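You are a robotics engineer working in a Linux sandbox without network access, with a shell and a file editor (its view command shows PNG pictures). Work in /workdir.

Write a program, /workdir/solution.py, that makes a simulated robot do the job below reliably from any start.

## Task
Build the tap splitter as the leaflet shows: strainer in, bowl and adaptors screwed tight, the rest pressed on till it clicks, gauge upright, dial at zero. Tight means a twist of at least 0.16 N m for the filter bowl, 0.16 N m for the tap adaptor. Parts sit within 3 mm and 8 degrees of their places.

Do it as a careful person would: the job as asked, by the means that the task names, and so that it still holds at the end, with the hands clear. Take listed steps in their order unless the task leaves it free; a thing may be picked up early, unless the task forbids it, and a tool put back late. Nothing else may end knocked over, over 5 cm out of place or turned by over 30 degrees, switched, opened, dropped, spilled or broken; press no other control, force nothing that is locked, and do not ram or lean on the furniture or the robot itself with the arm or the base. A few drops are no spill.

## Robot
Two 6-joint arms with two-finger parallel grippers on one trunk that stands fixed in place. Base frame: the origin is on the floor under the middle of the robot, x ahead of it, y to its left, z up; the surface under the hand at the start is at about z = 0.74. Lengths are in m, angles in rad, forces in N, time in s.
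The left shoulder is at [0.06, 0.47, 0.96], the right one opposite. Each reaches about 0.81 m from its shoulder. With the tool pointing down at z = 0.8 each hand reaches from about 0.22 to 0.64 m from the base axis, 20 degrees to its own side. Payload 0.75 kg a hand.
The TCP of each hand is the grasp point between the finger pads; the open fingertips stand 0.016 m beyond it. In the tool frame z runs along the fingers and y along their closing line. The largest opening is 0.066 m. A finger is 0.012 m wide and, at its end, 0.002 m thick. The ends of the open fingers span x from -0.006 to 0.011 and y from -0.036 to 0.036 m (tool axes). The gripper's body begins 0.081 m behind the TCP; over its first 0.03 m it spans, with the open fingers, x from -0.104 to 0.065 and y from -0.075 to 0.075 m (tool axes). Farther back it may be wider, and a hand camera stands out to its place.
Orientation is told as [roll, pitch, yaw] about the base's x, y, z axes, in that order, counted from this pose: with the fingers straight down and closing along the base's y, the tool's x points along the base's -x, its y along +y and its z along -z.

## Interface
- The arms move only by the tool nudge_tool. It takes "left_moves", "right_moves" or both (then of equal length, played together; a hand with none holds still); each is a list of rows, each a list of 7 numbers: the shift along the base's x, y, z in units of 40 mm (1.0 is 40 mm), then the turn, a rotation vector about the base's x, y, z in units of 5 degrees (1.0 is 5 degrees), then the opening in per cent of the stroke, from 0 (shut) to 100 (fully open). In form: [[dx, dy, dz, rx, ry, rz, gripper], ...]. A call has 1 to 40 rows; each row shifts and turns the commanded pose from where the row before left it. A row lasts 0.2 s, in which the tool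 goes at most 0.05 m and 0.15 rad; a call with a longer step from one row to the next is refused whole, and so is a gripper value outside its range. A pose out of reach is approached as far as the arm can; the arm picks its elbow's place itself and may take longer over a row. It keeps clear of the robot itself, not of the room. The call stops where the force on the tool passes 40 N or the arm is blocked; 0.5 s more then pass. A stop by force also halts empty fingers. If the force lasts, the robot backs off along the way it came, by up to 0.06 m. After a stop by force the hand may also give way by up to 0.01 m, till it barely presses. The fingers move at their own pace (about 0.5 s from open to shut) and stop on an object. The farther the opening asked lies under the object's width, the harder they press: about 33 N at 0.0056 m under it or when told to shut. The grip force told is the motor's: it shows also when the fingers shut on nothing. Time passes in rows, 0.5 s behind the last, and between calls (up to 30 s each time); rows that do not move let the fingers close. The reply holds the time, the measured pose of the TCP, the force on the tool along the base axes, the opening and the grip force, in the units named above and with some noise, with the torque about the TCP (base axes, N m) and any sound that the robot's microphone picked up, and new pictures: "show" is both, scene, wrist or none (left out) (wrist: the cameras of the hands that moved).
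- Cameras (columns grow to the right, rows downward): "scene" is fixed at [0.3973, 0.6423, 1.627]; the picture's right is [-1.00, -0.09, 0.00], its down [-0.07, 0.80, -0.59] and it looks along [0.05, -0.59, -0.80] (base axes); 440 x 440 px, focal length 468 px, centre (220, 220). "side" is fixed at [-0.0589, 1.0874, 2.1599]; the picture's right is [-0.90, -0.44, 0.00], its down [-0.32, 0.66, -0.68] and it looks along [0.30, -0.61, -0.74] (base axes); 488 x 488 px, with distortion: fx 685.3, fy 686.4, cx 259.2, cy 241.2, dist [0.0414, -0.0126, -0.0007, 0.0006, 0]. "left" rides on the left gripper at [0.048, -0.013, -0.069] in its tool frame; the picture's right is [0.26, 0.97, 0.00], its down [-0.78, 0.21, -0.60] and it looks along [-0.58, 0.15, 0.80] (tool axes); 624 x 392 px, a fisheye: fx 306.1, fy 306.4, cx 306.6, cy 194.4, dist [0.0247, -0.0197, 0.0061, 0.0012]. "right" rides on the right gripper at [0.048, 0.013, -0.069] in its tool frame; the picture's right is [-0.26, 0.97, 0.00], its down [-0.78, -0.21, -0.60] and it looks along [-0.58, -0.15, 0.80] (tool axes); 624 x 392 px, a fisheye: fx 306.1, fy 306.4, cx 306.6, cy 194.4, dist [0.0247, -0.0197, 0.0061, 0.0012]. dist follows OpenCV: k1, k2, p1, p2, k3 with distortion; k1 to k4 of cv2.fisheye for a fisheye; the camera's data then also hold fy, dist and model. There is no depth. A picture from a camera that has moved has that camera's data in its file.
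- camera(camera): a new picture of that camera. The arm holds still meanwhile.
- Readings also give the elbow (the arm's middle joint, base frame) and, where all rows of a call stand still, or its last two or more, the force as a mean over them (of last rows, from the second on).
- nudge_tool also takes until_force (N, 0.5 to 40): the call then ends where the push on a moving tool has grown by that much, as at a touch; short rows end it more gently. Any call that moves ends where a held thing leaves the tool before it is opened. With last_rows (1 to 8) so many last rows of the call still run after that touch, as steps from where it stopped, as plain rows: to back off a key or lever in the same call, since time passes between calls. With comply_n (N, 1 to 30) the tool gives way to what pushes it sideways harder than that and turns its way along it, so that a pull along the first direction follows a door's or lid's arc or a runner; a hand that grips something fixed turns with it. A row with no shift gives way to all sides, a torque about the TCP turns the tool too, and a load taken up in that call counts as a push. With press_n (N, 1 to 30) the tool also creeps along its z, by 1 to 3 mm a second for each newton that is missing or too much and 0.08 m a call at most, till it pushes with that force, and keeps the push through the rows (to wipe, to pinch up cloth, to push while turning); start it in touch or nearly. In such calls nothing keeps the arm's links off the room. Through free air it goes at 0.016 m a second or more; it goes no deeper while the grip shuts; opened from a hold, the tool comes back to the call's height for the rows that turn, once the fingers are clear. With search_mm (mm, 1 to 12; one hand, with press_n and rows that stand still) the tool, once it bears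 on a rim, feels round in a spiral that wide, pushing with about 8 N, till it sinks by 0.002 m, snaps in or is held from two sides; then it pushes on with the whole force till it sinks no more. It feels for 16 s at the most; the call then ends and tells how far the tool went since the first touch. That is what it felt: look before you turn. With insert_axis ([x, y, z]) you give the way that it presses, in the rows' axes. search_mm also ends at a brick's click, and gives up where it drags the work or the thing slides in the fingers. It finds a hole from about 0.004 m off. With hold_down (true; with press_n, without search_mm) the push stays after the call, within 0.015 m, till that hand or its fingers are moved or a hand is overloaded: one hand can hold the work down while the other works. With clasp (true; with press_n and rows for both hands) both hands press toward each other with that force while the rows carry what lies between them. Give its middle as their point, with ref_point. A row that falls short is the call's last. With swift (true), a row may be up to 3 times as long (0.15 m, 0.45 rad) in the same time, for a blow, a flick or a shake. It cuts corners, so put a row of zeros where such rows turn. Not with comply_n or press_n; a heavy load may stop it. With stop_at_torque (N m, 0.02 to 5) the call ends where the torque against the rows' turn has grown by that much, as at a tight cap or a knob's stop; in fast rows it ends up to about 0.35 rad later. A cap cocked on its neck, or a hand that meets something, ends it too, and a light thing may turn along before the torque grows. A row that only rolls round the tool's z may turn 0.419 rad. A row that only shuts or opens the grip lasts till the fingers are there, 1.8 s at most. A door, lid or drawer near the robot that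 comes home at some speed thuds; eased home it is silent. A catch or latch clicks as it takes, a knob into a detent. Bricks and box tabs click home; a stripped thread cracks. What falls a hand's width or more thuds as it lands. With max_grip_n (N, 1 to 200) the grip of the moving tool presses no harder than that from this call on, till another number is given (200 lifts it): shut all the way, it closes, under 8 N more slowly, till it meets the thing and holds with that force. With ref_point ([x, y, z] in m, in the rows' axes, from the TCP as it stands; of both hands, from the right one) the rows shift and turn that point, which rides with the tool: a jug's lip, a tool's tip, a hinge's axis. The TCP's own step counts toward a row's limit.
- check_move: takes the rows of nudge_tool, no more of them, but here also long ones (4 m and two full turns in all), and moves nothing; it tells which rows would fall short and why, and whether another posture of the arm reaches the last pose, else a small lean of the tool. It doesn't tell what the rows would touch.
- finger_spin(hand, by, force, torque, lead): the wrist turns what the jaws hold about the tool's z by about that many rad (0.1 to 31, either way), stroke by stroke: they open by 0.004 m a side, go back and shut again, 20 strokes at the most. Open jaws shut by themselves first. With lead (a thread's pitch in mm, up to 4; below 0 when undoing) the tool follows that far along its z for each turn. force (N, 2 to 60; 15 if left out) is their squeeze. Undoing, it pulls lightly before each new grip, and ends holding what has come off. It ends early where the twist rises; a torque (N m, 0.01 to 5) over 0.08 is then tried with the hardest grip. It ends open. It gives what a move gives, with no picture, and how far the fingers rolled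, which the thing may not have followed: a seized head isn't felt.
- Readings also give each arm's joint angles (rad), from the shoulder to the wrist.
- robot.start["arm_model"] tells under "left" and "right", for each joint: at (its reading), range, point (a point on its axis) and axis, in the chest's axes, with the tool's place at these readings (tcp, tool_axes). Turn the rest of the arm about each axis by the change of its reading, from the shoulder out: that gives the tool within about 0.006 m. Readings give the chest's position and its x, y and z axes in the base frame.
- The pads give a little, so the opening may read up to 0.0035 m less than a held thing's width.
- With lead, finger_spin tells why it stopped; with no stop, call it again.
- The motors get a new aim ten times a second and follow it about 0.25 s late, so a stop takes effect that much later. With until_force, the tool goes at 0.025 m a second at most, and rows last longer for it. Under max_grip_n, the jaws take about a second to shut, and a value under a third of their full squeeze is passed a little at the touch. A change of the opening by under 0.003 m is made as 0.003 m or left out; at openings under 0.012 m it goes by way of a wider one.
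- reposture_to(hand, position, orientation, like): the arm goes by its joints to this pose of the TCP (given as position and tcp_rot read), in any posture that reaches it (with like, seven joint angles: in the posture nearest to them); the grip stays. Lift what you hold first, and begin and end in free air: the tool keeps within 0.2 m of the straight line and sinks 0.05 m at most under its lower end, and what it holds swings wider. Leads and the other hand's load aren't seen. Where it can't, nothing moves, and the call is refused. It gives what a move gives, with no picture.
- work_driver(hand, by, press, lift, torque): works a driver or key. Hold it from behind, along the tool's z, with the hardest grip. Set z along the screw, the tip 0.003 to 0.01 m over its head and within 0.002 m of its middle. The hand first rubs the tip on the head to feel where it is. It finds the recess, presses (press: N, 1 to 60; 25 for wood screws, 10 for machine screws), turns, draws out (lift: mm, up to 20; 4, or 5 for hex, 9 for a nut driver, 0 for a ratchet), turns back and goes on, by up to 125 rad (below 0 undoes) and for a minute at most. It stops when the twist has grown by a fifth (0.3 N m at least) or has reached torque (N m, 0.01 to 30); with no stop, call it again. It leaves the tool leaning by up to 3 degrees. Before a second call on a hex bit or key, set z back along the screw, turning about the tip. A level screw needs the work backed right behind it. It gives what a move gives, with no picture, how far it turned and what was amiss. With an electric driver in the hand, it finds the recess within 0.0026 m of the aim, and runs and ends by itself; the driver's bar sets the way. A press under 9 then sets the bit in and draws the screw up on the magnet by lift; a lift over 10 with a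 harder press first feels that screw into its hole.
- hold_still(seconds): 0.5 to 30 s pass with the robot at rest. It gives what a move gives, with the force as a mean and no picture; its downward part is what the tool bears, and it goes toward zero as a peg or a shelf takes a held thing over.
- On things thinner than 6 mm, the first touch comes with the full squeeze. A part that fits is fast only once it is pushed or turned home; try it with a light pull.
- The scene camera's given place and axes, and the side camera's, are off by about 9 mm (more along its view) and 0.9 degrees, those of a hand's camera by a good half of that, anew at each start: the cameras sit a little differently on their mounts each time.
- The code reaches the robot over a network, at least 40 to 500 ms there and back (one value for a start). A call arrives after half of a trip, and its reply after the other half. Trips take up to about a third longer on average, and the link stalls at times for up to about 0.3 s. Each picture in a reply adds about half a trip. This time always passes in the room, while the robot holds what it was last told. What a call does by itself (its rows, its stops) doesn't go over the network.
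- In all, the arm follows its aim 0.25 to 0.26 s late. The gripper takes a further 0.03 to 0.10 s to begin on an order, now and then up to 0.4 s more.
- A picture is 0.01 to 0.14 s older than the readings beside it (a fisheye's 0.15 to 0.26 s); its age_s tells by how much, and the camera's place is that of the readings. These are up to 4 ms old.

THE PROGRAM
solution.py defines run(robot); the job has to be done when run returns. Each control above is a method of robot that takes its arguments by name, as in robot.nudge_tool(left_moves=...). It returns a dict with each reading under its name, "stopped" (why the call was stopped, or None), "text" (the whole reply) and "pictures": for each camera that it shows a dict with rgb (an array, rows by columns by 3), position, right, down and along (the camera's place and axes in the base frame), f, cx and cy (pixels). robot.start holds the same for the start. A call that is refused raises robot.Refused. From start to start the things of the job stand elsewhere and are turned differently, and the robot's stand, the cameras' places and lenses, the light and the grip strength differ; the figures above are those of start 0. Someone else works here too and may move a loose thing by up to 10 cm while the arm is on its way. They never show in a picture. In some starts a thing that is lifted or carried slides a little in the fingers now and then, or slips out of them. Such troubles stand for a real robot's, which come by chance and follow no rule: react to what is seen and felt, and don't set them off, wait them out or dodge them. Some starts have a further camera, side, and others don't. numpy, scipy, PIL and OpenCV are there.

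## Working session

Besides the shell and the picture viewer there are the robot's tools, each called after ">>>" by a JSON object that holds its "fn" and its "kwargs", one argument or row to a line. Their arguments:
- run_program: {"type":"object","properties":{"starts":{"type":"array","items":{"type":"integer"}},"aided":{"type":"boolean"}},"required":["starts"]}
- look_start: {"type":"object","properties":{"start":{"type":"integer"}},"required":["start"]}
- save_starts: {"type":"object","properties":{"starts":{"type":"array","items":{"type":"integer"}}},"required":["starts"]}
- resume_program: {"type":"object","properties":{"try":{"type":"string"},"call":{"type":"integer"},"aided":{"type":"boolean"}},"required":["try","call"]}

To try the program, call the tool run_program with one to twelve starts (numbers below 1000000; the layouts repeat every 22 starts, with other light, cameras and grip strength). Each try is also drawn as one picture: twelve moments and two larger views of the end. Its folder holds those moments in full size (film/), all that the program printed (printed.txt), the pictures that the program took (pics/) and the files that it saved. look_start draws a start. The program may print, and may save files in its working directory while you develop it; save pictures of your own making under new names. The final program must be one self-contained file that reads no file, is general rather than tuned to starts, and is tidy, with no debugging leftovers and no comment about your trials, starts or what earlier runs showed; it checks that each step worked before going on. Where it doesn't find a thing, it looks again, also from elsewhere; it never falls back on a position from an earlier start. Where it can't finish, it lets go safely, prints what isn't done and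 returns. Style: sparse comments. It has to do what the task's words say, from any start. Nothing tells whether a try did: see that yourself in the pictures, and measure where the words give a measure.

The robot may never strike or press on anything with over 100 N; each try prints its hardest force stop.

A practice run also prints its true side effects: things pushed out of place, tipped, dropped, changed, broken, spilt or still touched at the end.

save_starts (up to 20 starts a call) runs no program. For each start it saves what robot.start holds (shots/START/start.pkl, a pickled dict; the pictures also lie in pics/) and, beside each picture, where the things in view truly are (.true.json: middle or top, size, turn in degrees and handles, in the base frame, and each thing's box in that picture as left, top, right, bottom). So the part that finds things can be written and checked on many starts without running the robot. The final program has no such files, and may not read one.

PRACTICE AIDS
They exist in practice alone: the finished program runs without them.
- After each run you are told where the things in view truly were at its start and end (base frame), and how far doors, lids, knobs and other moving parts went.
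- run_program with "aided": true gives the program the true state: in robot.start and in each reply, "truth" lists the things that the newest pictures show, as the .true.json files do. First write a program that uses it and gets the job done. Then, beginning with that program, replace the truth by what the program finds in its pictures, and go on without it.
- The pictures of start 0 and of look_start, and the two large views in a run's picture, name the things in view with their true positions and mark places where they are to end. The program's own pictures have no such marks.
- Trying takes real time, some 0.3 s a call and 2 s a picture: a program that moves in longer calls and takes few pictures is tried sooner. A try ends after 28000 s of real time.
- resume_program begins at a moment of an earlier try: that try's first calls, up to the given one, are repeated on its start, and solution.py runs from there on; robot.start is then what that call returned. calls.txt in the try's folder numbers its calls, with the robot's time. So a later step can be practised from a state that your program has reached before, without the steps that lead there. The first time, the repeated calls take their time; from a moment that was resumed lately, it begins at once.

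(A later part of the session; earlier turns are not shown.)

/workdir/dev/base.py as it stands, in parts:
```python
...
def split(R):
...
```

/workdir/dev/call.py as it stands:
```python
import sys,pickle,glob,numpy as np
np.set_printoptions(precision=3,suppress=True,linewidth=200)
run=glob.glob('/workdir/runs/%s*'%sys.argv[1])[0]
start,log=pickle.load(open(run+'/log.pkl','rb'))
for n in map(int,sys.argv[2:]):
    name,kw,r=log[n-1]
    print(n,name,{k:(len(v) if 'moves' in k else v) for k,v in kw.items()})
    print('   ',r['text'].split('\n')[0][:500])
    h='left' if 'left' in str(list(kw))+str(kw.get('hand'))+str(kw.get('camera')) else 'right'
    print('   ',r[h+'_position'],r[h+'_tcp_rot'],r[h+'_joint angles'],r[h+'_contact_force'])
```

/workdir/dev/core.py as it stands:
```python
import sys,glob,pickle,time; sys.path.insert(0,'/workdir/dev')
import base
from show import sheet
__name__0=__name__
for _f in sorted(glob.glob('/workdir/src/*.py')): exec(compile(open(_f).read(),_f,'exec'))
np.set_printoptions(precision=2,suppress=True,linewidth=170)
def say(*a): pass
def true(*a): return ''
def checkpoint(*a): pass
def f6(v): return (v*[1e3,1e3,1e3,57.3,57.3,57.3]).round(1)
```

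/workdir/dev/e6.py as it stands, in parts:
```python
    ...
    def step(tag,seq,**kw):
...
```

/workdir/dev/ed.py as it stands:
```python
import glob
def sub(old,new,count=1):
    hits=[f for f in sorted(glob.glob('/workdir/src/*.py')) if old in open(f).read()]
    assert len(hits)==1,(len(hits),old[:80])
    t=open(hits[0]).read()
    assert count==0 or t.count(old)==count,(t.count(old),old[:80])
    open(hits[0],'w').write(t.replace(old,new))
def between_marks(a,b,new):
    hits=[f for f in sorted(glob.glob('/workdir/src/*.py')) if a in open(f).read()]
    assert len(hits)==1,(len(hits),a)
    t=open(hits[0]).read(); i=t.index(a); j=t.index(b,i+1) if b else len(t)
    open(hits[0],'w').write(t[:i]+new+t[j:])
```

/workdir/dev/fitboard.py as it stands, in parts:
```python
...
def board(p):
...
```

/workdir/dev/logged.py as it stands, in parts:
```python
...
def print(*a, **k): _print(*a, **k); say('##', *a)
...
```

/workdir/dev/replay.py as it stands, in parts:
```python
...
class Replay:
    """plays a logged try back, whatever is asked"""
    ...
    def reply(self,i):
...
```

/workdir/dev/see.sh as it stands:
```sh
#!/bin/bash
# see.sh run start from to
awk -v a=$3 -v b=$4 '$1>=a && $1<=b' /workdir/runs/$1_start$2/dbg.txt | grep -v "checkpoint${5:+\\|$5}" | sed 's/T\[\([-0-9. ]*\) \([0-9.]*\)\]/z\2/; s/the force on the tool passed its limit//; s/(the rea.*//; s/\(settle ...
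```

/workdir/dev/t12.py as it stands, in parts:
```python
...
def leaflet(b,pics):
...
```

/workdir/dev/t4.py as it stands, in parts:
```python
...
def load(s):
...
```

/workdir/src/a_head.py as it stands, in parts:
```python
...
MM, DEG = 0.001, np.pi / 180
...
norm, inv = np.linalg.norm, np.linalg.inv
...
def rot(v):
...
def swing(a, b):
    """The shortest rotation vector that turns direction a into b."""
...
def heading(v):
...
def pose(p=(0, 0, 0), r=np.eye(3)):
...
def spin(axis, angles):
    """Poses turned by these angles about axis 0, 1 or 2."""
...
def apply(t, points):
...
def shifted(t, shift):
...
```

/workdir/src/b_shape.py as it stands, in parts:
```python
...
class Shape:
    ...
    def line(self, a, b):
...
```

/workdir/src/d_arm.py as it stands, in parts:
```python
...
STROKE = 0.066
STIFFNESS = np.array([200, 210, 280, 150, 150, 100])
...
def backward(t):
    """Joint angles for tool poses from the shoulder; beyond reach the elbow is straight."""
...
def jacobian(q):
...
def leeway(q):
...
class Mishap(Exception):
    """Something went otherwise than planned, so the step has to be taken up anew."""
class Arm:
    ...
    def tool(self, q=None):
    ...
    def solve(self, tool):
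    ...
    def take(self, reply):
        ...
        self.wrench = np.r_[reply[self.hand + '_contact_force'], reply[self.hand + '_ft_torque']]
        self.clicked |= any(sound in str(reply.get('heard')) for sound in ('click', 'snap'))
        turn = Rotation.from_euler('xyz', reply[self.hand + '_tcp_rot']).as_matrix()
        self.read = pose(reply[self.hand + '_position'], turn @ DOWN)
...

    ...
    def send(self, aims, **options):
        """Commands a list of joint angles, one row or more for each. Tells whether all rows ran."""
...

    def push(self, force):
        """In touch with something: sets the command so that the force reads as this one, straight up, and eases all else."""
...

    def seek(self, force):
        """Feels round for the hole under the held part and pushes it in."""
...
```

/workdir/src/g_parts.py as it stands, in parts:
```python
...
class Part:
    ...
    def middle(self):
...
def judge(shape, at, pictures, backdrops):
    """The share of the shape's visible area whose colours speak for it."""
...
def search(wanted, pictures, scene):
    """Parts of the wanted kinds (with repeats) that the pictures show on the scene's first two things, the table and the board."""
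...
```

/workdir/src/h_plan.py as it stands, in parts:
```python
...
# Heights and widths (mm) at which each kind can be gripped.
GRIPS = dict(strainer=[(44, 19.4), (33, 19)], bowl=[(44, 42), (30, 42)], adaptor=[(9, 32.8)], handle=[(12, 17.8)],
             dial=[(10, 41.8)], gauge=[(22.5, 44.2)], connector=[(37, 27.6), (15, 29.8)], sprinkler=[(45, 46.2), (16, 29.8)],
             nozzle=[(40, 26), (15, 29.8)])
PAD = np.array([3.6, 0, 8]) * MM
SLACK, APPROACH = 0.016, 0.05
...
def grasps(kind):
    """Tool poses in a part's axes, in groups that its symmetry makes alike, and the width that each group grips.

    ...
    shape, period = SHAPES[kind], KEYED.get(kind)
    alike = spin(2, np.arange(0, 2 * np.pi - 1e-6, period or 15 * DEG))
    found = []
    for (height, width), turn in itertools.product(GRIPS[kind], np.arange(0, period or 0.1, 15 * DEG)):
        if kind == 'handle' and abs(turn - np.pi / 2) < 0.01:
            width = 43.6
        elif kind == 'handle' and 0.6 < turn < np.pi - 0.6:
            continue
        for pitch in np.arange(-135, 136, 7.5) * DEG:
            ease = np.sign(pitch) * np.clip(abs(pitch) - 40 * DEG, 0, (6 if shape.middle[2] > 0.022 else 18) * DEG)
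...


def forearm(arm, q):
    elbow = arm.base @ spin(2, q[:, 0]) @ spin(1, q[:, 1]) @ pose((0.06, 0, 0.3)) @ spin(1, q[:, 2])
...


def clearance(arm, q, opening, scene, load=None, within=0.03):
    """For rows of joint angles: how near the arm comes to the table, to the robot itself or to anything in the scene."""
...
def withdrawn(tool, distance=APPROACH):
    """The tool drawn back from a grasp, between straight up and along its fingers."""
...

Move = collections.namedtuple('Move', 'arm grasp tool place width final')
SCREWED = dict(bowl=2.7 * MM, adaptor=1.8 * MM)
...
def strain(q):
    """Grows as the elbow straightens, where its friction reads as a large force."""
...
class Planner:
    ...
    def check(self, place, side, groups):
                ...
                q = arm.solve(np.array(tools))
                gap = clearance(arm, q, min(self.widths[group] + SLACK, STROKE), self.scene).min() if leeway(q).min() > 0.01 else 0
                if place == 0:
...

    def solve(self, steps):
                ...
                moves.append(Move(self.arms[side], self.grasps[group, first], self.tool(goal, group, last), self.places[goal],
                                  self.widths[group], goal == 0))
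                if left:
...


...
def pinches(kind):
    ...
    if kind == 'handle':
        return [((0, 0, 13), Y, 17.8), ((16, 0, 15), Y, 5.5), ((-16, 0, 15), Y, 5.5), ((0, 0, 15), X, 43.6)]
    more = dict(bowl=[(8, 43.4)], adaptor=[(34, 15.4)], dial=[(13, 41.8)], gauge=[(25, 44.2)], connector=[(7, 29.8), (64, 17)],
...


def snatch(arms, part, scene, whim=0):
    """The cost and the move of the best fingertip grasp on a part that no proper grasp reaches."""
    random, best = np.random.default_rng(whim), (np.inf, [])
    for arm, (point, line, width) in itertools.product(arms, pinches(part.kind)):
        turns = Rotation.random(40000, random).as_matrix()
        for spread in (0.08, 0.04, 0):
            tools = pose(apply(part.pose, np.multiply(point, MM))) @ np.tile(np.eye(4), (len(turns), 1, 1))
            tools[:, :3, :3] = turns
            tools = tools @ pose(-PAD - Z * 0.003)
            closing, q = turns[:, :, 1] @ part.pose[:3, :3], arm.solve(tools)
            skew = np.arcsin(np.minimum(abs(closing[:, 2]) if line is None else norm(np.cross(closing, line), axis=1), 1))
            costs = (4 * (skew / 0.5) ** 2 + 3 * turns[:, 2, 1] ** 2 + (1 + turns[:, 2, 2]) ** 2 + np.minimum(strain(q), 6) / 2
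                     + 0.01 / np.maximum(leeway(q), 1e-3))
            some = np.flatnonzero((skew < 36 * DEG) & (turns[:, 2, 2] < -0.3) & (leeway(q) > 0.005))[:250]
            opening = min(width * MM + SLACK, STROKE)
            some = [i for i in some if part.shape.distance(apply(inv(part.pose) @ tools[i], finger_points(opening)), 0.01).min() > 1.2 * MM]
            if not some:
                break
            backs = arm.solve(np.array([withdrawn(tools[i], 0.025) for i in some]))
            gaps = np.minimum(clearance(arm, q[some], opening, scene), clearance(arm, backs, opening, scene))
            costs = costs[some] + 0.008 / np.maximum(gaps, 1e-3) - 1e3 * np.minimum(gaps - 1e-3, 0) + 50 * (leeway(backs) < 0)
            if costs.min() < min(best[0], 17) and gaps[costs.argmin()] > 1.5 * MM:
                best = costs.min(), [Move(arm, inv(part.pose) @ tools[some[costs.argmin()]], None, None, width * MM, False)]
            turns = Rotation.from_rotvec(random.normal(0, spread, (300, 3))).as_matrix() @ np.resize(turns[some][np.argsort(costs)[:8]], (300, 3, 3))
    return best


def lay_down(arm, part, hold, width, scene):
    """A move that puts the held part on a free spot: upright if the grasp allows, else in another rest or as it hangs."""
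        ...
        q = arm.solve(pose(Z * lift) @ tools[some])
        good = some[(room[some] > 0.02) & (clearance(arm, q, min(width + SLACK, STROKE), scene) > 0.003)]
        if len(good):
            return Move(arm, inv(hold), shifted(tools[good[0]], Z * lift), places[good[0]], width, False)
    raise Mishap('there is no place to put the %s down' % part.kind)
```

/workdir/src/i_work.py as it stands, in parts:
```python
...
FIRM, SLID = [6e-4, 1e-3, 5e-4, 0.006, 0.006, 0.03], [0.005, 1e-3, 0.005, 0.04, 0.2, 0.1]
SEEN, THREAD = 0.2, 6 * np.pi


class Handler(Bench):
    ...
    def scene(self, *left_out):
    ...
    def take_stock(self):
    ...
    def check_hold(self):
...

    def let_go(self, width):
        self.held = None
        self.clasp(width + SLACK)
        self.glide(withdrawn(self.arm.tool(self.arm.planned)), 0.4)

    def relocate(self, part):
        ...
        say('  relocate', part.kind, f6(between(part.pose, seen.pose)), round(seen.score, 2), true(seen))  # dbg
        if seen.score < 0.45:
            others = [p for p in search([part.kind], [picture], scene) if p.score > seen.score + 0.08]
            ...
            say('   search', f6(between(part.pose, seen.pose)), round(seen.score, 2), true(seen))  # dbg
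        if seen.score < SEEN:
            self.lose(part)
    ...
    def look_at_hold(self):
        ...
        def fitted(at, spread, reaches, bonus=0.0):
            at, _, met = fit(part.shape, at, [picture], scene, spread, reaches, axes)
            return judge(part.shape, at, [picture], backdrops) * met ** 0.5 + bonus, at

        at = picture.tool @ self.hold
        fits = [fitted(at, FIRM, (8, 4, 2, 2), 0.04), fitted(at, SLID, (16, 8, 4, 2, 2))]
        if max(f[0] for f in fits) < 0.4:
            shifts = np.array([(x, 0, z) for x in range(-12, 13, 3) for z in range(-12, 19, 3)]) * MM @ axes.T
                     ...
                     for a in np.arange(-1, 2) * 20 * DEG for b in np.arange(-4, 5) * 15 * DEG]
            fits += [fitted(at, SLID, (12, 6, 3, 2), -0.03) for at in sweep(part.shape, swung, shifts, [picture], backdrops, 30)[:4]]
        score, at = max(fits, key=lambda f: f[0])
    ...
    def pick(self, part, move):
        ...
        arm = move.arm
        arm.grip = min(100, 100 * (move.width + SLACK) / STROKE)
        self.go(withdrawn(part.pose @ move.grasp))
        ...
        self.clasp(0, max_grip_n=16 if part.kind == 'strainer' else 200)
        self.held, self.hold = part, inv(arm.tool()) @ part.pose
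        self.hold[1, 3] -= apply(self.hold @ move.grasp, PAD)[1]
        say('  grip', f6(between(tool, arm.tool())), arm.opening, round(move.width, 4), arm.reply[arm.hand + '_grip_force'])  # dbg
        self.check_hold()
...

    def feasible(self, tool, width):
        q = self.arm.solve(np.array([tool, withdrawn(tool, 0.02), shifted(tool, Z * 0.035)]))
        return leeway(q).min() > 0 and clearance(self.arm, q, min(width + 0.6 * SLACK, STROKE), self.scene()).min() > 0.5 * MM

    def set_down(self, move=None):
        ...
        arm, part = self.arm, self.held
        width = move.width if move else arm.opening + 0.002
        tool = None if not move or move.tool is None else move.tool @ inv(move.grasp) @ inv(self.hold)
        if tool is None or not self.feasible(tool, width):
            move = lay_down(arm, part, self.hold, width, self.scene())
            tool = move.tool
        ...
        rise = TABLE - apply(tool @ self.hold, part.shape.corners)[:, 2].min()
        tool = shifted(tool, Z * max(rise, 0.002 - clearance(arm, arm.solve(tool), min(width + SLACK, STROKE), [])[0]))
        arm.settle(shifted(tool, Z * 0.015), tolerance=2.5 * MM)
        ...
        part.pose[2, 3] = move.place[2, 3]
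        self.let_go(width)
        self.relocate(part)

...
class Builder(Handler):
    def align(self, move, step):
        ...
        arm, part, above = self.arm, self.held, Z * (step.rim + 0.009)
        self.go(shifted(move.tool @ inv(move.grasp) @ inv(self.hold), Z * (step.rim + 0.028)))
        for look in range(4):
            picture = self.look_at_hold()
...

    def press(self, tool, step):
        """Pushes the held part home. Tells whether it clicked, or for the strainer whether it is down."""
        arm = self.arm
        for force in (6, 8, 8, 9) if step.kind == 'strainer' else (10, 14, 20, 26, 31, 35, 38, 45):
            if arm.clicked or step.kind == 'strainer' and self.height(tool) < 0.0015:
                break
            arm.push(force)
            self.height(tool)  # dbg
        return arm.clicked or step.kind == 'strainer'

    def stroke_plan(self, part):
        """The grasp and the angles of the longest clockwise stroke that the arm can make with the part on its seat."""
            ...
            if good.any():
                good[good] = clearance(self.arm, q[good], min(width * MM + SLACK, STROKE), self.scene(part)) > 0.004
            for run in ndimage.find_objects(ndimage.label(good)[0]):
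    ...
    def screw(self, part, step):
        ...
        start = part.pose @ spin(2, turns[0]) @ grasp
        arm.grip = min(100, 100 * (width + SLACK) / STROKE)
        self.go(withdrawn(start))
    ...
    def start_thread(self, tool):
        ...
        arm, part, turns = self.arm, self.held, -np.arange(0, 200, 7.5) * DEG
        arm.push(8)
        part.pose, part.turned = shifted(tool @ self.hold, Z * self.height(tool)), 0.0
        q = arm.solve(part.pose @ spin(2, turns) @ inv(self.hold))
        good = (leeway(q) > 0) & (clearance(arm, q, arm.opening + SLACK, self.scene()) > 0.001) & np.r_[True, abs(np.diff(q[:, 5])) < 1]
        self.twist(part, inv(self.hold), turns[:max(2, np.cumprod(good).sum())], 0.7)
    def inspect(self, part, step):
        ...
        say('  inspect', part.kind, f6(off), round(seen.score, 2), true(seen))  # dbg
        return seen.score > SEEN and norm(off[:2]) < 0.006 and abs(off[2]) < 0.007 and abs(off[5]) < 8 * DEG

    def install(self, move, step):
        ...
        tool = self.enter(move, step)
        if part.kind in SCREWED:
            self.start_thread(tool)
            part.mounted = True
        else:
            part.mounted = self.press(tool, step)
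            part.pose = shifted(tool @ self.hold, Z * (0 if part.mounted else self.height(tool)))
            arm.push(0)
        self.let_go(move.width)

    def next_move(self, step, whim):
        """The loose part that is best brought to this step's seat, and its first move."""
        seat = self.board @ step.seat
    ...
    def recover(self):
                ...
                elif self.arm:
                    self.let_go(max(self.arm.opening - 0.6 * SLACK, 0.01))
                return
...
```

```bash
cd /workdir; dev/see.sh 032 5 386 402 settle; echo; dev/see.sh 032 7 424 482 'settle\|board'; echo;  dev/see.sh 032 4 436 446 settle; dev/see.sh 032 4 690 706 settle; python3 dev/call.py 032_start7 455 | cut -c1-200
```

```text
389 1073   relocate handle [0.2 -0. -0.2 0. -0. 0.4] 0.45 z0.75 d[-2.6 -0.3 1.2] tilt 0/0 yaw 101/101
392 1078   grip [0.2 0.3 -0.3 -0. -0.2 0.1] 0.0163 0.0178 32.3
394 1079   in hand [-1.1 0.1 -1. -0.1 0.1 -1.4] [0.15 0.12 0.13 0.13 0.07 0.1] z0.797 d[-2.1 0.3 0.4] tilt 1/1 yaw 103/134
396 1086   in hand [-1.1 0. -1.1 -0. 0.2 -0.7] [0.17 0.14 0.12 0.15 0.13 0.17] z0.84 d[-2.8 0.3 1.0] tilt 1/1 yaw -89/-58
396 1086 ## Trouble: the handle does not show in the fingers
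399 1092   in hand [-1.3 0.1 -0.9 -0.2 0.1 -1.3] [0.19 0.15 0.1 0.14 0.15 0.17] z0.798 d[-3.4 0.6 2.2] tilt 1/0 yaw -139/-108
401 1096   set down [0.9 -0.6 1.1 -0.2 -0.1 0.2] 0.2

425 1220   inspect handle [-0.2 0.1 1. 1.3 0.7 -0.6] 0.47 z0.799 d[2.8 9.6 1.8] tilt 1/0 yaw 90/90
425 1220 handle 5.2 [('left' 23 12)]
428 1233   relocate handle [0.9 -1.2 -0.8 -0. 0. -0.8] 0.49 z0.75 d[-3.4 8.6 -0.1] tilt 0/0 yaw 116/116
431 1239   grip [2.3 -1.1 -0.1 0.1 -0.3 0.] 0.019 0.0178 32.7
433 1241   in hand [-16. -0.3 14.5 -20. 48.2 12.4] [0.18 0.16 0.12 0.08 0.19 0.18] z0.8 d[-8.4 12.5 -21.6] tilt 50/1 yaw 85/146
435 1247   in hand [-6.5 -1.4 18.9 18.6 3. -6.8] [0.17 0.14 0.12 0.16 0.07 0.18] z0.838 d[6.0 8.2 -19.4] tilt 15/1 yaw 104/121
435 1247 ## Trouble: the handle does not show in the fingers
439 1262   in hand [-13.7 0.5 11.8 -21.1 46.4 12.1] [0.18 0.16 0.12 0.2 0.17 0.12] z0.796 d[-0.8 9.2 -16.2] tilt 48/0 yaw 89/150
439 1262 ## Trouble: the handle slid in the fingers
442 1272   in hand [-0.1 -0.1 0. -0.1 0. 0.] [0.21 0.17 0.2 0.19 0.2 0.15] z0.805 d[19.8 10.2 -6.8] tilt 0/48 yaw -20/42
444 1277   set down [3.1 -1. 4.1 -0.3 -0.3 0.2] 0.4
447 1280   relocate handle [4.9 0.9 0.1 -0. -0. 18.1] 0.19 z0.75 d[5.2 6.8 0.5] tilt 0/0 yaw -1/37
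447 1280    search [4.3 0.9 0.6 0. -0. 57.1] 0.52 z0.75 d[4.6 6.9 1.0] tilt 0/0 yaw 37/37
447 1280 handle 5.8 [('left' 23 12)]
449 1285   relocate handle [-1.1 -0.1 0.1 0. 0. -0.4] 0.49 z0.75 d[3.5 6.8 1.1] tilt 0/0 yaw 36/37
452 1291   grip [0.9 -1.8 -1. -0.4 -0.4 0.1] 0.0163 0.0178 32.4
454 1293   in hand [-16.8 -0.9 20.9 -22.4 53.2 9.1] [0.17 0.15 0.25 0.23 0.14 0.15] z0.801 d[6.4 13.9 -26.6] tilt 55/1 yaw 5/72
455 1299     ! None left hand out of reach approached as far as the arm can: row 20 (row 20: joint 2 6 at its end (1 is at the shoulder); sh
456 1300     ! None left hand out of reach approached as far as the arm can: row 1 (row 1: joint 2 6 at its end (1 is at the shoulder); shor
457 1301     ! None left hand out of reach approached as far as the arm can: row 1 (row 1: joint 2 6 at its end (1 is at the shoulder); shor
457 1301 ## Trouble: the way is blocked
462 1315   in hand [-0. 0.2 0.1 -0.1 0. 0.4] [0.28 0.24 0.23 0.2 0.21 0.22] z0.811 d[-0.3 -19.0 -9.9] tilt 0/55 yaw -120/-50
464 1320   set down [1.9 -1.5 1.8 -0.1 -0. 0.3] 0.4
467 1323   relocate handle [0.5 -0.8 0.1 0. 0. -2.2] 0.1 z0.75 d[0.6 -7.5 0.5] tilt 0/0 yaw -122/-49
467 1323    search [0.9 13.5 0.3 0.1 0. -108.2] 0.56 z0.75 d[1.0 6.8 0.7] tilt 0/0 yaw 131/-49
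467 1323 handle 7.7 [('left' 23 12)]
469 1328   relocate handle [0.3 0.8 0.3 0. 0. -0.1] 0.49 z0.75 d[1.3 7.6 1.0] tilt 0/0 yaw 131/-49
472 1333   grip [-1.5 -0.9 -0.8 -0.1 0.2 -0.2] 0.0163 0.0178 33.5
474 1336   in hand [-16.9 -0.4 15.8 -18.6 50.1 10.] [0.13 0.13 0.21 0.14 0.13 0.21] z0.798 d[7.3 4.9 -21.5] tilt 52/1 yaw 102/-14
475 1343     ! None left hand out of reach approached as far as the arm can: row 27 (row 27: joint 2 6 at its end (1 is at the shoulder); sh
476 1344     ! None left hand out of reach approached as far as the arm can: row 1 (row 1: joint 2 6 at its end (1 is at the shoulder); shor
477 1345     ! None left hand out of reach approached as far as the arm can: row 1 (row 1: joint 2 6 at its end (1 is at the shoulder); shor
477 1345 ## Trouble: the way is blocked
481 1357   in hand [-0. 0.1 -0.1 0.1 0. 0.1] [0.24 0.23 0.24 0.22 0.23 0.22] z0.819 d[0.8 -14.0 -8.5] tilt 1/52 yaw 59/-56

436 1229   inspect handle [-0.1 0.5 0.6 -0.6 1.1 0.2] 0.54 z0.799 d[-5.4 4.9 1.4] tilt 1/0 yaw 90/-90
436 1229 handle 5.0 [('left' 22 12)]
438 1236   relocate handle [1.5 -0.6 -0.2 0. -0. -0.2] 0.5 z0.75 d[-8.6 3.1 0.3] tilt 0/0 yaw 82/82
441 1242   grip [0.6 1.3 0.1 -0.1 -0.1 -0.1] 0.0164 0.0178 33.5
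443 1244   in hand [-9.5 -1.1 9.3 20.2 48.2 -15.8] [0.12 0.14 0.17 0.21 0.17 0.17] z0.799 d[-7.5 -5.7 -12.3] tilt 50/0 yaw 94/114
445 1252   in hand [17.3 -4.4 1.6 -19.6 -42.7 -16.3] [0.25 0.2 0.43 0.43 0.33 0.21] z0.848 d[-3.7 3.3 0.4] tilt 47/47 yaw -91/-91
445 1252   board [2.2 -1.5 -0.1 -0.1 0.1 -0.3] 0.7
445 1252 ## Trouble: the handle sits too far off in the fingers
690 1759    at [-0.5 0.1 0.3 -0.5 -0.9 -0.1] F[18 -11 22] Tz-0.15 o41.0 z0.804 d[-6.5 4.2 0.5] tilt 1/0 yaw -89/-90
694 1764   inspect dial [-0.2 -0.4 1.8 -0.9 0.5 0.3] 0.67 z0.804 d[-6.5 4.9 2.0] tilt 1/0 yaw -89/-90
694 1764 connector 16.1 [('right' 42 15) ('right' 46 37) ('left' 0 37)]
699 1785   relocate connector [2.8 1.1 -1.7 0. -0. 0.6] 0.48 z0.754 d[-2.2 8.1 -0.6] tilt 93/93 yaw 107/17
703 1792   grip [-0.6 -0.1 -1.2 -0.2 0.5 -0.] 0.0289 0.0298 33.0
704 1795     ! row 6 (right hand): the held thing left the tool
704 1795 ## Trouble: the connector left the fingers
455 nudge_tool {'left_moves': 21}
    time_s: 1298.8
    [0.4098, 0.1123, 0.8415] [-0.328, -0.558, 2.332] [0.906, 1.237, 0.0, 0.333, -0.326, 2.129, 3.047] [-10.4, 12.9, 0.4]
```

```bash
cd /workdir; python3 - <<'E'
import pickle,glob,collections
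for d in sorted(glob.glob('runs/03[12]_*')):
    start,log=pickle.load(open(d+'/log.pkl','rb'))
    print(d[5:],[(i+1,n[:3],r['heard']) for i,(n,k,r) in enumerate(log) if r.get('heard')])
start,log=pickle.load(open('runs/032_start4/log.pkl','rb'))
print([k for k in log[796][2]], log[796][0])
E
cat > dev/scores.py <<'E'
import sys,re,glob,collections,numpy as np
S=collections.defaultdict(list)
for pat in sys.argv[1:]:
  for d in sorted(glob.glob('/workdir/runs/%s*'%pat)):
    kind=None
    for l in open(d+'/dbg.txt'):
        w=l.split()
        if len(w)>3 and w[2] in('relocate','inspect'): kind=w[3]
        m=re.search(r'd\[(\S+) (\S+) (\S+)\] tilt (\d+)/(\d+) yaw (\S+)/(\S+)',l)
        if not m or w[2] not in('relocate','search','in','inspect'): continue
        if w[2]=='in': s=max(map(float,re.findall(r'\] \[([^\]]*)\]',l)[0].split()))
        else: s=float(re.search(r'\] (\S+) T',l).group(1))
        v=list(map(float,m.groups()))
        bad=abs(v[2])>6 or np.hypot(v[0],v[1])>14 or abs(v[3]-v[4])>8 or (kind in('handle','dial','gauge') and v[4]<20 and abs((v[5]-v[6]+90)%180-90)>10)
        S[kind,'hand' if w[2]=='in' else 'seat' if w[2]=='inspect' else 'lying',bad].append(s)
for kind in sorted({k[0] for k in S}):
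    print('%-10s'%kind,*['%s %s'%(w,np.percentile(S[kind,w,False],[0,10,50]).round(2) if S[kind,w,False] else '')+(' BAD%s'%sorted(S[kind,w,True])[-3:] if S[kind,w,True] else '') for w in('lying','hand','seat')])
E
python3 dev/scores.py 031 032
```

```text
031_start0 [(464, 'nud', 'snap'), (563, 'nud', 'snap'), (615, 'nud', 'snap'), (707, 'nud', 'snap'), (756, 'nud', 'snap'), (802, 'nud', 'snap'), (829, 'nud', 'snap'), (868, 'nud', 'snap')]
031_start3 []
032_start3 [(429, 'nud', 'snap'), (453, 'nud', 'snap'), (516, 'nud', 'snap'), (562, 'nud', 'snap'), (587, 'nud', 'snap'), (648, 'nud', 'snap'), (717, 'nud', 'snap'), (772, 'nud', 'snap')]
032_start4 [(431, 'nud', 'snap'), (478, 'nud', 'snap'), (568, 'nud', 'snap'), (614, 'nud', 'snap'), (656, 'nud', 'snap'), (664, 'nud', 'pop'), (689, 'nud', 'snap'), (818, 'nud', 'pop'), (831, 'nud', 'snap'), (859, 'nud', 'snap'), (896, 'nud', 'snap')]
032_start5 [(424, 'nud', 'snap'), (465, 'nud', 'snap'), (519, 'nud', 'snap'), (564, 'nud', 'snap'), (591, 'nud', 'snap'), (641, 'nud', 'snap'), (668, 'nud', 'snap'), (710, 'nud', 'snap')]
032_start7 [(420, 'nud', 'snap'), (512, 'nud', 'snap'), (571, 'nud', 'snap'), (617, 'nud', 'snap'), (656, 'nud', 'snap'), (701, 'nud', 'snap'), (738, 'nud', 'snap'), (779, 'nud', 'snap')]
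['stopped', 'text', 'time_s', 'left_position', 'left_tcp_rot', 'left_contact_force', 'left_mean force', 'left_ft_torque', 'left_opening', 'left_grip_force', 'left_joint angles', 'left_elbow', 'right_position', 'right_tcp_rot', 'right_contact_force', 'right_mean force', 'right_ft_torque', 'right_opening', 'right_grip_force', 'right_joint angles', 'right_elbow', "left joints allow a turn about the tool's z of", 'chest position', 'chest axes', 'stops so far', 'truth', 'pictures'] nudge_tool
adaptor    lying [0.49 0.52 0.6 ] BAD[0.55, 0.6, 0.61] hand [0.35 0.44 0.5 ] BAD[0.05, 0.45, 0.47] seat [0.46 0.46 0.5 ]
bowl       lying [0.38 0.39 0.49] hand [0.45 0.46 0.49] seat [0.39 0.39 0.4 ]
connector  lying [0.28 0.31 0.37] hand [0.29 0.33 0.4 ] seat [0.29 0.29 0.34]
dial       lying [0.6  0.61 0.66] hand [0.43 0.56 0.65] seat [0.62 0.62 0.65]
gauge      lying [0.65 0.67 0.7 ] hand [0.61 0.61 0.69] seat [0.67 0.67 0.69]
handle     lying [0.45 0.46 0.48] BAD[0.17, 0.19, 0.22] hand [0.31 0.43 0.52] BAD[0.28, 0.33, 0.42] seat [0.46 0.46 0.48]
nozzle     lying [0.27 0.28 0.36] BAD[0.41, 0.41] hand [0.26 0.31 0.44] BAD[0.36] seat [0.3  0.32 0.36]
sprinkler  lying [0.63 0.63 0.67] BAD[0.63] hand [0.58 0.61 0.65] BAD[0.6] seat [0.65 0.66 0.67]
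strainer   lying [0.3  0.3  0.34] hand [0.28 0.34 0.38] seat [0.27 0.29 0.3 ]
```

```bash
cd /workdir/dev; python3 - <<'E'
from ed import *
sub("""    for (height, width), turn in itertools.product(GRIPS[kind], np.arange(0, period or 0.1, 15 * DEG)):
        if kind == 'handle' and abs(turn - np.pi / 2) < 0.01:
            width = 43.6
        elif kind == 'handle' and 0.6 < turn < np.pi - 0.6:
            continue
""","""    holds = itertools.product(GRIPS[kind], np.arange(0, period or 0.1, 15 * DEG))
    for (height, width), turn in zip(GRIPS[kind], (0, np.pi / 2)) if kind == 'handle' else holds:
""")
sub("handle=[(12, 17.8)]","handle=[(12, 17.8), (12, 43.6)]")
sub("""    alike = spin(2, np.arange(0, 2 * np.pi - 1e-6, period or 15 * DEG))
    found = []
""","""    alike, found = spin(2, np.arange(0, 2 * np.pi - 1e-6, period or 15 * DEG)), []
""")
sub("""def forearm(arm, q):""",'''def squared(kind, hold):
    """The hold that closing fingers make of this one: the part centred, its axis and a handle's wings square to them."""
    closing = hold[1, :3] * [1, 1, 0]
    if kind == 'handle':
        closing[abs(closing[:2]).argmin()] = 0
    return pose(PAD, rot(swing(hold[:3, :3] @ closing, Y))) @ pose(-PAD) @ hold


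def forearm(arm, q):''')
sub("""        self.held, self.hold = part, inv(arm.tool()) @ part.pose
        self.hold[1, 3] -= apply(self.hold @ move.grasp, PAD)[1]
""","""        self.held, self.hold = part, inv(arm.tool()) @ part.pose
        self.hold = squared(part.kind, shifted(self.hold, -Y * apply(self.hold @ move.grasp, PAD)[1]))
""")
sub("the part centred, its axis and a handle's wings square to them","the part's axis, and a handle's wings, square to them")
sub("""        self.clicked |= any(sound in str(reply.get('heard')) for sound in ('click', 'snap'))
""","""        heard = str(reply.get('heard'))
        self.clicked = 'snap' in heard or 'click' in heard or self.clicked and 'pop' not in heard
""")
between_marks("    def push(self, force):","    def seek(",'''    def push(self, force, line=None):
        """In touch with something: pushes down with this force, steering for the vertical through the pose line if given."""
        borne = np.zeros(6) if line is None else np.array([12, 12, 0, 0.6, 0.6, 0.3])
        excess = (self.wrench - np.r_[Z * force, 0, 0, 0] - np.clip(self.wrench, -borne, borne)) * [0.5, 0.5, 1, 0.5, 0.5, 0.5]
        aim = backward(inv(self.shoulder) @ self.aim) + jacobian(self.joints).T @ excess / STIFFNESS
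        if line is not None:
            aim += 0.8 * (self.solve(shifted(line, Z * (self.tool()[2, 3] - line[2, 3]))) - self.joints)
        self.send([aim] * 3)
        self.planned = self.joints

''')
between_marks("    def press(self, tool, step):","    def stroke_plan(",'''    def press(self, tool, step):
        """Pushes the held part down till it clicks, with one fresh start; the strainer only has to reach the bottom."""
        for force in (6, 8, 8) if step.kind == 'strainer' else (10, 13, 17, 21, 25, 29, 32, 35, 2, 2, 16, 26, 33, 36):
            if self.arm.clicked or step.kind == 'strainer' and self.height(tool) < 0.0015:
                break
            self.arm.push(force, tool)
            self.check_hold()
            self.height(tool)  # dbg

''')
between_marks("        if part.kind in SCREWED:\n            self.start_thread","    def next_move(",'''        if part.kind in SCREWED:
            self.start_thread(tool)
            part.mounted = True
        else:
            self.press(tool, step)
            part.pose = shifted(tool @ self.hold, Z * (0 if arm.clicked else self.height(tool)))
            arm.push(0)
        self.let_go(move.width)
        part.mounted |= arm.clicked or part.kind == 'strainer'

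''')
sub("arm.push(8)\n","arm.push(8, tool)\n")
sub("""        self.go(shifted(move.tool @ inv(move.grasp) @ inv(self.hold), Z * (step.rim + 0.028)))
""","""        tool = move.tool @ inv(move.grasp) @ inv(self.hold)
        if not self.feasible(tool, move.width):
            raise Mishap('the %s sits too far off in the fingers' % part.kind)
        self.go(shifted(tool, Z * (step.rim + 0.028)))
""")
# scores relative to what each kind usually gets
sub("SEEN, THREAD = 0.2, 6 * np.pi\n","""# The score that a true fit of each kind gets, and the shares of it at which a part counts as seen or as surely seen.
SCORES = dict(strainer=0.33, bowl=0.45, adaptor=0.5, handle=0.5, dial=0.62, gauge=0.66, connector=0.35, sprinkler=0.62, nozzle=0.35)
SEEN, SURE = 0.58, 0.8
THREAD = 6 * np.pi
""")
sub("if seen.score < 0.45:","if seen.score < SURE * SCORES[part.kind]:")
sub("        if seen.score < SEEN:","        if seen.score < SEEN * SCORES[part.kind]:")
sub("return judge(part.shape, at, [picture], backdrops) * met ** 0.5 + bonus, at","return judge(part.shape, at, [picture], backdrops) * met ** 0.5 / SCORES[part.kind] + bonus, at")
sub("fitted(at, FIRM, (8, 4, 2, 2), 0.04)","fitted(at, FIRM, (8, 4, 2, 2), 0.08)")
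sub("if max(f[0] for f in fits) < 0.4:","if max(f[0] for f in fits) < SURE + 0.08:")
sub("(12, 6, 3, 2), -0.03)","(12, 6, 3, 2), -0.08)")
sub("return seen.score > SEEN and norm","return seen.score > SEEN * SCORES[part.kind] and norm")
E
cat t26.py; sed -n 1,60p replay.py
```

```text
from replay import *
from multiprocessing import Pool
def one(run):
    s=int(run.split('start')[1]); R=Replay(run); R.log=[(n,k,dict(r,stopped=r.get('stopped'))) for n,k,r in R.log]; b=Builder(R); b.take_stock(); out=[f'start {s} {len(b.parts)}']
    b.robot=None
    for a in b.arms: a.robot=None
    fitted=[]; t0=time.time(); txt=''
    for step in STEPS:
        seat=b.board@step.seat
        for part in [p for p in b.loose(step.kind) if p not in [f[0] for f in fitted]][:1]:
            scene=b.scene(part,*(f[0] for f in fitted))+[(f[0].shape,f[1]) for f in fitted]
            c,moves=plan(b.arms,part,seat,scene); txt+=' %s %d(%.0f)'%(part.kind[:3],len(moves),c)
            if not moves:
                t1=time.time(); c,m=snatch(b.arms,part,b.scene(part)); t2=time.time()
                if m:
                    m=m[0]; tool=part.pose@m.grasp; q=m.arm.solve(tool); m.arm.joints=m.arm.solve(withdrawn(tool)); L=lay_down(m.arm,part,inv(m.grasp),m.width,b.scene(part))
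                    out.append(' '.join(map(str,('   ',part.kind,part.middle,'%.1f'%c,m.arm.hand,'w',round(m.width*1e3),'gap %.1f'%(clearance(m.arm,q,min(STROKE,m.width+SLACK),b.scene(part))[0]*1e3),'lean',round(angle(tool[:3,2],-Z)/DEG),'y',m.grasp[:3,1],q,'->',apply(L.place,part.shape.middle),round(angle(L.place[:3,2],Z)/DEG),'%.0fs %.0fs'%(t2-t1,time.time()-t2)))))
                else: out.append(f'    {part.kind} {part.middle} NONE')
            fitted.append((part,seat))
    out[0]+=txt+' %.0fs'%(time.time()-t0)
    return '\n'.join(out)
if __name__=='__main__':
    for r in Pool(2).imap(one,[f'021_start{s}' for s in sys.argv[1:]]): print(r,flush=True)
from core import *
from t4 import draw
import json,os
class Replay:
    """plays a logged try back, whatever is asked"""
    class Refused(Exception): pass
    def __init__(self,name):
        self.dir=sorted(glob.glob(f'/workdir/runs/{name}'))[0]
        self.start,self.log=pickle.load(open(self.dir+'/log.pkl','rb')); self.i=0
        files=[f for f in sorted(glob.glob(self.dir+'/pics/*.png'),key=lambda f:int(os.path.basename(f).split('_')[0])) if not os.path.basename(f).startswith('000')]
        k=0
        for n,kw,r in self.log:
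            for cam,p in sorted((r.get('pictures') or {}).items()):
                p['file']=files[k]; assert cam in files[k],(cam,files[k]); k+=1
    def reply(self,i):
        n,kw,r=self.log[i]; r=dict(r)
        if r.get('pictures'): r['pictures']={c:dict(p,rgb=cv2.imread(p['file'])[:,:,::-1].copy()) for c,p in r['pictures'].items()}
        return r
    def __getattr__(self,name):
        def call(**kw):
            assert self.log[self.i][0]==name,(self.i,name,self.log[self.i][0])
            self.i+=1; return self.reply(self.i-1)
        return call
    def rest(self,bench):
        """all later pictures"""
        out=[]
        for i in range(self.i,len(self.log)):
            n,kw,_=self.log[i]; r=self.reply(i)
            if n=='camera':
                arm=[a for a in bench.arms if a.hand==kw['camera']]
                if arm: out.append(Picture(r['pictures'][arm[0].hand],arm[0])); out[-1].call=i+1
            elif 'left_position' in r:
                for a in bench.arms: a.take(r)
        return out
def truth(s):
    seen={}
    for f in glob.glob(f'/workdir/shots/{s}/pics/*.true.json'):
        for t in json.load(open(f))['things']: seen[(t['name'],tuple(t['centre']))]=t
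    return list(seen.values())
NAME={'mesh strainer':'strainer','filter bowl':'bowl','tap adaptor':'adaptor','valve handle':'handle','timer dial':'dial','pressure gauge':'gauge','hose connector':'connector','sprinkler head':'sprinkler','spray nozzle':'nozzle'}
import core
class _U(pickle.Unpickler):
    def persistent_load(self,k):
        return None if k=='robot' else getattr(core,k[2:]) if k[0]=='c' or k[2:].isupper() else SHAPES[k[2:]]
def state(run,n=36): return _U(open(f'/workdir/runs/{run}/state{n}.pkl','rb')).load()[0]
def f6(v): return (v*[1e3,1e3,1e3,57.3,57.3,57.3]).round(1)
def pictures(run):
    """the pictures of a run after its calibration, by file number; with the truth of aided runs"""
    R=Replay(run); b=state(run,36); R.i=36; out={}
    for i in range(36,len(R.log)):
        n,kw,r=R.log[i]
        if n=='camera':
            arm=[a for a in b.arms if a.hand==kw['camera']][0]; r=R.reply(i)
            p=Picture(r['pictures'][arm.hand],arm); p.truth=r.get('truth'); p.call=i+1
            out[int(os.path.basename(r['pictures'][arm.hand]['file']).split('_')[0])]=p
        elif 'left_position' in r:
            for a in b.arms: a.take(r)
    return b,out
def hover(run,n): return _U(open(f'/workdir/runs/{run}/state{n}.pkl','rb')).load()
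def crop(p,items,centre,half=70,scale=4,plain=False):
```

```bash
cd /workdir/dev; python3 - <<'E'
from ed import *
sub("and the width that each group grips.","and the width that each group grips.")
sub("Move = collections.namedtuple('Move', 'arm grasp tool place width final')","Move = collections.namedtuple('Move', 'arm grasp tool place opening final')")
sub("""                gap = clearance(arm, q, min(self.widths[group] + SLACK, STROKE), self.scene).min()""","""                gap = clearance(arm, q, roomy(self.widths[group]), self.scene).min()""")
sub("self.widths[group], goal == 0))","roomy(self.widths[group]), goal == 0))")
sub("""def squared(kind, hold):""",'''def roomy(width):
    return min(width + SLACK, STROKE)


def squared(kind, hold):''')
between_marks("def snatch(","def lay_down(",'''def snatch(arms, part, scene, whim=0):
    """The cost and the move of the best fingertip grasp on a part that no proper grasp reaches."""
    random, best = np.random.default_rng(whim), (np.inf, [])
    for arm, (point, line, width) in itertools.product(arms, pinches(part.kind)):
        turns, opening = Rotation.random(60000, random).as_matrix(), min(width * MM + 0.011, STROKE)
        for spread in (0.1, 0.06, 0.03, 0):
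            tools = pose(apply(part.pose, np.multiply(point, MM))) @ np.tile(np.eye(4), (len(turns), 1, 1))
            tools[:, :3, :3] = turns
            tools = tools @ pose(-PAD - Z * 0.003)
            closing, q = turns[:, :, 1] @ part.pose[:3, :3], arm.solve(tools)
            skew = np.arcsin(np.minimum(abs(closing[:, 2]) if line is None else norm(np.cross(closing, line), axis=1), 1))
            costs = (4 * (skew / 0.5) ** 2 + 3 * turns[:, 2, 1] ** 2 + (1 + turns[:, 2, 2]) ** 2 + np.minimum(strain(q), 6) / 2
                     + 0.01 / np.maximum(leeway(q), 1e-3))
            some = np.flatnonzero((skew < 40 * DEG) & (turns[:, 2, 2] < -0.3) & (leeway(q) > 0.005))[:300]
            if not len(some):
                break
            backs = arm.solve(np.array([withdrawn(tools[i], 0.025) for i in some]))
            gaps = np.min([clearance(arm, q[some], opening, scene), clearance(arm, backs, opening, scene),
                           3 * clearance(arm, q[some], opening, [(part.shape, part.pose)], within=0.01)], 0)
            costs = costs[some] + 0.008 / np.maximum(gaps, 1e-3) - 1e3 * np.minimum(gaps - 1e-3, 0) + 50 * (leeway(backs) < 0)
            if costs.min() < min(best[0], 22) and gaps[costs.argmin()] > MM:
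                best = costs.min(), [Move(arm, inv(part.pose) @ tools[some[costs.argmin()]], None, None, opening, False)]
            print(arm.hand, point, spread, len(some), round(costs.min(), 1), round(gaps[costs.argmin()] * 1e3, 1), round(skew[some[costs.argmin()]] / DEG), q[some[costs.argmin()]])  # tmp
            turns = Rotation.from_rotvec(random.normal(0, spread, (300, 3))).as_matrix() @ np.resize(turns[some][np.argsort(costs)[:8]], (300, 3, 3))
    return best


''')
sub("def lay_down(arm, part, hold, width, scene):","def lay_down(arm, part, hold, opening, scene):")
sub("clearance(arm, q, min(width + SLACK, STROKE), scene) > 0.003","clearance(arm, q, opening, scene) > 0.003")
sub("places[good[0]], width, False)","places[good[0]], opening, False)")
sub("""    def let_go(self, width):
        self.held = None
        self.clasp(width + SLACK)
""","""    def let_go(self, opening):
        self.held = None
        self.clasp(opening)
""")
sub("arm.grip = min(100, 100 * (move.width + SLACK) / STROKE)","arm.grip = 100 * move.opening / STROKE")
sub("round(move.width, 4)","round(move.opening, 4)")
sub("def feasible(self, tool, width):","def feasible(self, tool, opening):")
sub("min(width + 0.6 * SLACK, STROKE), self.scene()).min() > 0.5 * MM","opening - 0.3 * SLACK, self.scene()).min() > 0.5 * MM")
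sub("width = move.width if move else arm.opening + 0.002","opening = move.opening if move else roomy(arm.opening)")
sub("not self.feasible(tool, width):\n            move = lay_down(arm, part, self.hold, width,","not self.feasible(tool, opening):\n            move = lay_down(arm, part, self.hold, opening,")
sub("clearance(arm, arm.solve(tool), min(width + SLACK, STROKE), [])","clearance(arm, arm.solve(tool), opening, [])")
sub("        self.let_go(width)\n        self.relocate(part)","        self.let_go(opening)\n        self.relocate(part)")
sub("self.feasible(tool, move.width)","self.feasible(tool, move.opening)",0)
sub("min(width * MM + SLACK, STROKE), self.scene(part))","roomy(width * MM), self.scene(part))")
sub("arm.grip = min(100, 100 * (width + SLACK) / STROKE)","arm.grip = 100 * roomy(width) / STROKE")
sub("            self.clasp(width + SLACK)\n","            self.clasp(roomy(width))\n")
sub("        self.let_go(width)\n        return tight","        self.let_go(roomy(width))\n        return tight")
sub("arm.opening + SLACK, self.scene()) > 0.001","roomy(arm.opening), self.scene()) > 0.001")
sub("self.let_go(move.width)","self.let_go(move.opening)")
sub("self.let_go(max(self.arm.opening - 0.6 * SLACK, 0.01))","self.let_go(max(self.arm.opening + 0.4 * SLACK, 0.026))")
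E
cat core.py | head -20; grep -n "width" ../src/i_work.py | cut -c1-140
cat > t27.py <<'E'
from replay import *
import core
core.say=lambda *a:None
R=Replay('021_start2'); R.log=[(n,k,dict(r,stopped=r.get('stopped'))) for n,k,r in R.log]; b=Builder(R); b.take_stock()
part=min(b.parts,key=lambda p:norm(p.middle[:2]-[.63,.03])); print(part.kind,part.middle,heading(part.pose[:2,0])/DEG,b.board[:3,3],b.leaflet[:3,3],heading(b.leaflet[:2,0])/DEG)
t=time.time(); print(snatch(b.arms,part,b.scene(part))[0],time.time()-t)
E
OMP_NUM_THREADS=1 python3 t27.py
```

```text
import sys,glob,pickle,time; sys.path.insert(0,'/workdir/dev')
import base
from show import sheet
__name__0=__name__
for _f in sorted(glob.glob('/workdir/src/*.py')): exec(compile(open(_f).read(),_f,'exec'))
np.set_printoptions(precision=2,suppress=True,linewidth=170)
def say(*a): pass
def true(*a): return ''
def checkpoint(*a): pass
def f6(v): return (v*[1e3,1e3,1e3,57.3,57.3,57.3]).round(1)
272:        height, width = GRIPS[part.kind][0]
279:                good[good] = clearance(self.arm, q[good], roomy(width * MM), self.scene(part)) > 0.004
304:        arm, width = self.arm, GRIPS[part.kind][0][1] * MM
308:        arm.grip = 100 * roomy(width) / STROKE
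314:            if abs(arm.opening - width) > 0.006:
323:            self.clasp(roomy(width))
326:        self.let_go(roomy(width))
handle [0.63 0.03 0.75] 75.49695851722771 [0.51 0.07 0.74] [0.7  0.08 0.74] -88.27643805947281
left (0, 0, 13) 0.1 56 27.4 -9.2 39 [-0.63  1.18  0.76 -0.1   0.5  -1.87]
left (0, 0, 13) 0.06 82 26.4 -9.1 36 [-0.59  1.19  0.75 -0.46  0.51  1.55]
left (0, 0, 13) 0.03 127 25.8 -8.4 36 [-0.6   1.2   0.74 -0.42  0.53  1.52]
left (0, 0, 13) 0 209 24.9 -6.4 37 [-0.63  1.2   0.71 -0.2   0.55  1.37]
left (16, 0, 15) 0.1 85 19.4 -3.1 32 [-0.59  1.2   0.69 -0.22  0.64 -2.01]
left (16, 0, 15) 0.06 104 18.2 -1.5 33 [-0.61  1.2   0.68 -0.11  0.65 -2.09]
left (16, 0, 15) 0.03 160 18.0 -1.2 34 [-0.61  1.2   0.68 -0.09  0.65 -2.11]
left (16, 0, 15) 0 183 18.2 -1.2 33 [-0.61  1.2   0.67 -0.12  0.66 -2.07]
left (-16, 0, 15) 0.1 21 28.1 -10.5 37 [-0.63  1.2   0.75 -0.39  0.45  1.22]
left (-16, 0, 15) 0.06 71 26.9 -8.9 37 [-0.64  1.2   0.74 -0.32  0.47  1.18]
left (-16, 0, 15) 0.03 93 26.5 -8.2 39 [-0.65  1.19  0.75 -0.17  0.44  1.11]
left (-16, 0, 15) 0 152 25.9 -7.0 40 [-0.67  1.2   0.74 -0.04  0.46  0.99]
left (0, 0, 15) 0.1 300 15.5 -4.8 15 [-0.66  1.17  0.79  0.05  0.48  2.82]
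left (0, 0, 15) 0.06 155 13.4 -2.7 14 [-0.66  1.18  0.76  0.08  0.52  2.77]
left (0, 0, 15) 0.03 143 13.0 -2.1 14 [-0.66  1.19  0.74  0.03  0.54  2.79]
left (0, 0, 15) 0 204 12.8 -1.6 14 [-0.66  1.2   0.71  0.02  0.57  2.79]
right (-16, 0, 15) 0.1 24 23.3 -9.2 23 [0.69 1.2  0.82 0.45 0.26 2.11]
right (-16, 0, 15) 0.06 18 23.0 -9.3 23 [0.69 1.2  0.82 0.42 0.25 2.15]
right (-16, 0, 15) 0.03 59 22.9 -10.3 20 [ 0.67  1.2   0.87  1.14  0.21 -1.58]
right (-16, 0, 15) 0 101 22.6 -10.0 20 [ 0.67  1.2   0.87  1.11  0.22 -1.49]
inf 5.834531307220459
```

```bash
cd /workdir/dev; python3 - <<'E'
import pickle
s=pickle.load(open('/workdir/shots/2/start.pkl','rb')); print(s['arm_model']['left']['range'])
E
python3 - <<'E'
from ed import *
sub("return [((0, 0, 13), Y, 17.8), ((16, 0, 15), Y, 5.5), ((-16, 0, 15), Y, 5.5), ((0, 0, 15), X, 43.6)]",
    "return [((0, 0, 13), Y, 17.8), ((0, 0, 15), X, 43.6)] + [((x, 0, z), Y, 5.5) for x in (-16, 16) for z in (14, 18)]")
E
cat >> t27.py <<'E'
E
OMP_NUM_THREADS=1 python3 t27.py | grep " 0 [0-9]\|^[0-9i]"; python3 show.py 021_start2 4 5 -c 2 >/dev/null 2>&1; ls ../runs/021_start2/pics | head -30 | paste -s
```

```text
[[-3.05433, 3.05433], [-1.81514, 1.22173], [0.0, 0.0], [0.03491, 3.10669], [-3.05433, 3.05433], [-1.8326, 2.19911], [-3.05433, 3.05433]]
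left (0, 0, 13) 0 209 24.9 -6.4 37 [-0.63  1.2   0.71 -0.2   0.55  1.37]
left (0, 0, 15) 0 227 13.9 -3.3 14 [-0.66  1.17  0.79  0.05  0.47  2.79]
left (-16, 0, 14) 0 157 26.2 -7.7 38 [-0.65  1.2   0.73 -0.2   0.46  1.08]
left (-16, 0, 18) 0 158 23.5 -4.7 38 [-0.65  1.2   0.71 -0.18  0.51  1.18]
left (16, 0, 14) 0 185 19.2 -2.2 33 [-0.61  1.2   0.68 -0.12  0.65 -2.06]
left (16, 0, 18) 0 202 13.9 1.3 33 [-0.61  1.2   0.66 -0.08  0.67 -2.1 ]
right (-16, 0, 14) 0 70 23.3 -10.0 20 [ 0.67  1.2   0.86  1.02  0.22 -1.49]
right (-16, 0, 18) 0 186 20.0 -6.4 23 [0.69 1.2  0.8  0.36 0.29 2.19]
13.937903764909974 8.667452812194824
000_left.json	000_left.png	000_right.json	000_right.png	000_scene.json	000_scene.png	000_side.json	000_side.png	003_left.json	003_left.png	007_right.json	007_right.png	010_left.json	010_left.png	013_left.json	013_left.png	015_left.json	015_left.png	018_left.json	018_left.png	020_left.json	020_left.png	023_left.json	023_left.png	025_left.json	025_left.png	030_right.json	030_right.png	033_right.json	033_right.png
```

>>> {"fn": "look_start", "kwargs": {
  "start": 2
}}

```text
time_s: 0.0
left_position: [0.3113, 0.1698, 1.0908]
left_tcp_rot: [0.01, 0.007, 0.0]
left_contact_force: [-1.3, -0.3, -0.9]
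left_ft_torque: [-0.03, 0.0, 0.02]
left_opening: 0.0661
left_grip_force: 0.0
left_joint angles: [0.874, 0.127, 0.0, 1.307, 0.0, 1.721, 0.873]
left_elbow: [0.122, 0.3949, 1.25]
right_position: [0.3455, -0.0755, 0.9773]
right_tcp_rot: [-0.014, 0.007, 0.0]
right_contact_force: [1.2, 0.3, -0.5]
right_ft_torque: [-0.01, 0.03, 0.03]
right_opening: 0.0661
right_grip_force: 0.1
right_joint angles: [0.944, 0.478, 0.0, 1.166, -0.002, 1.513, 0.944]
right_elbow: [0.172, -0.315, 1.199]
chest position: [-0.0, -0.0002, 0.96]
chest axes: [[1.0, 0.0, 0.0], [0.0, 1.0, 0.0], [0.0, 0.0, 1.0]]
pictures: runs/033_start2/pics/000_scene.png, runs/033_start2/pics/000_right.png, runs/033_start2/pics/000_left.png, runs/033_start2/pics/000_side.png
```

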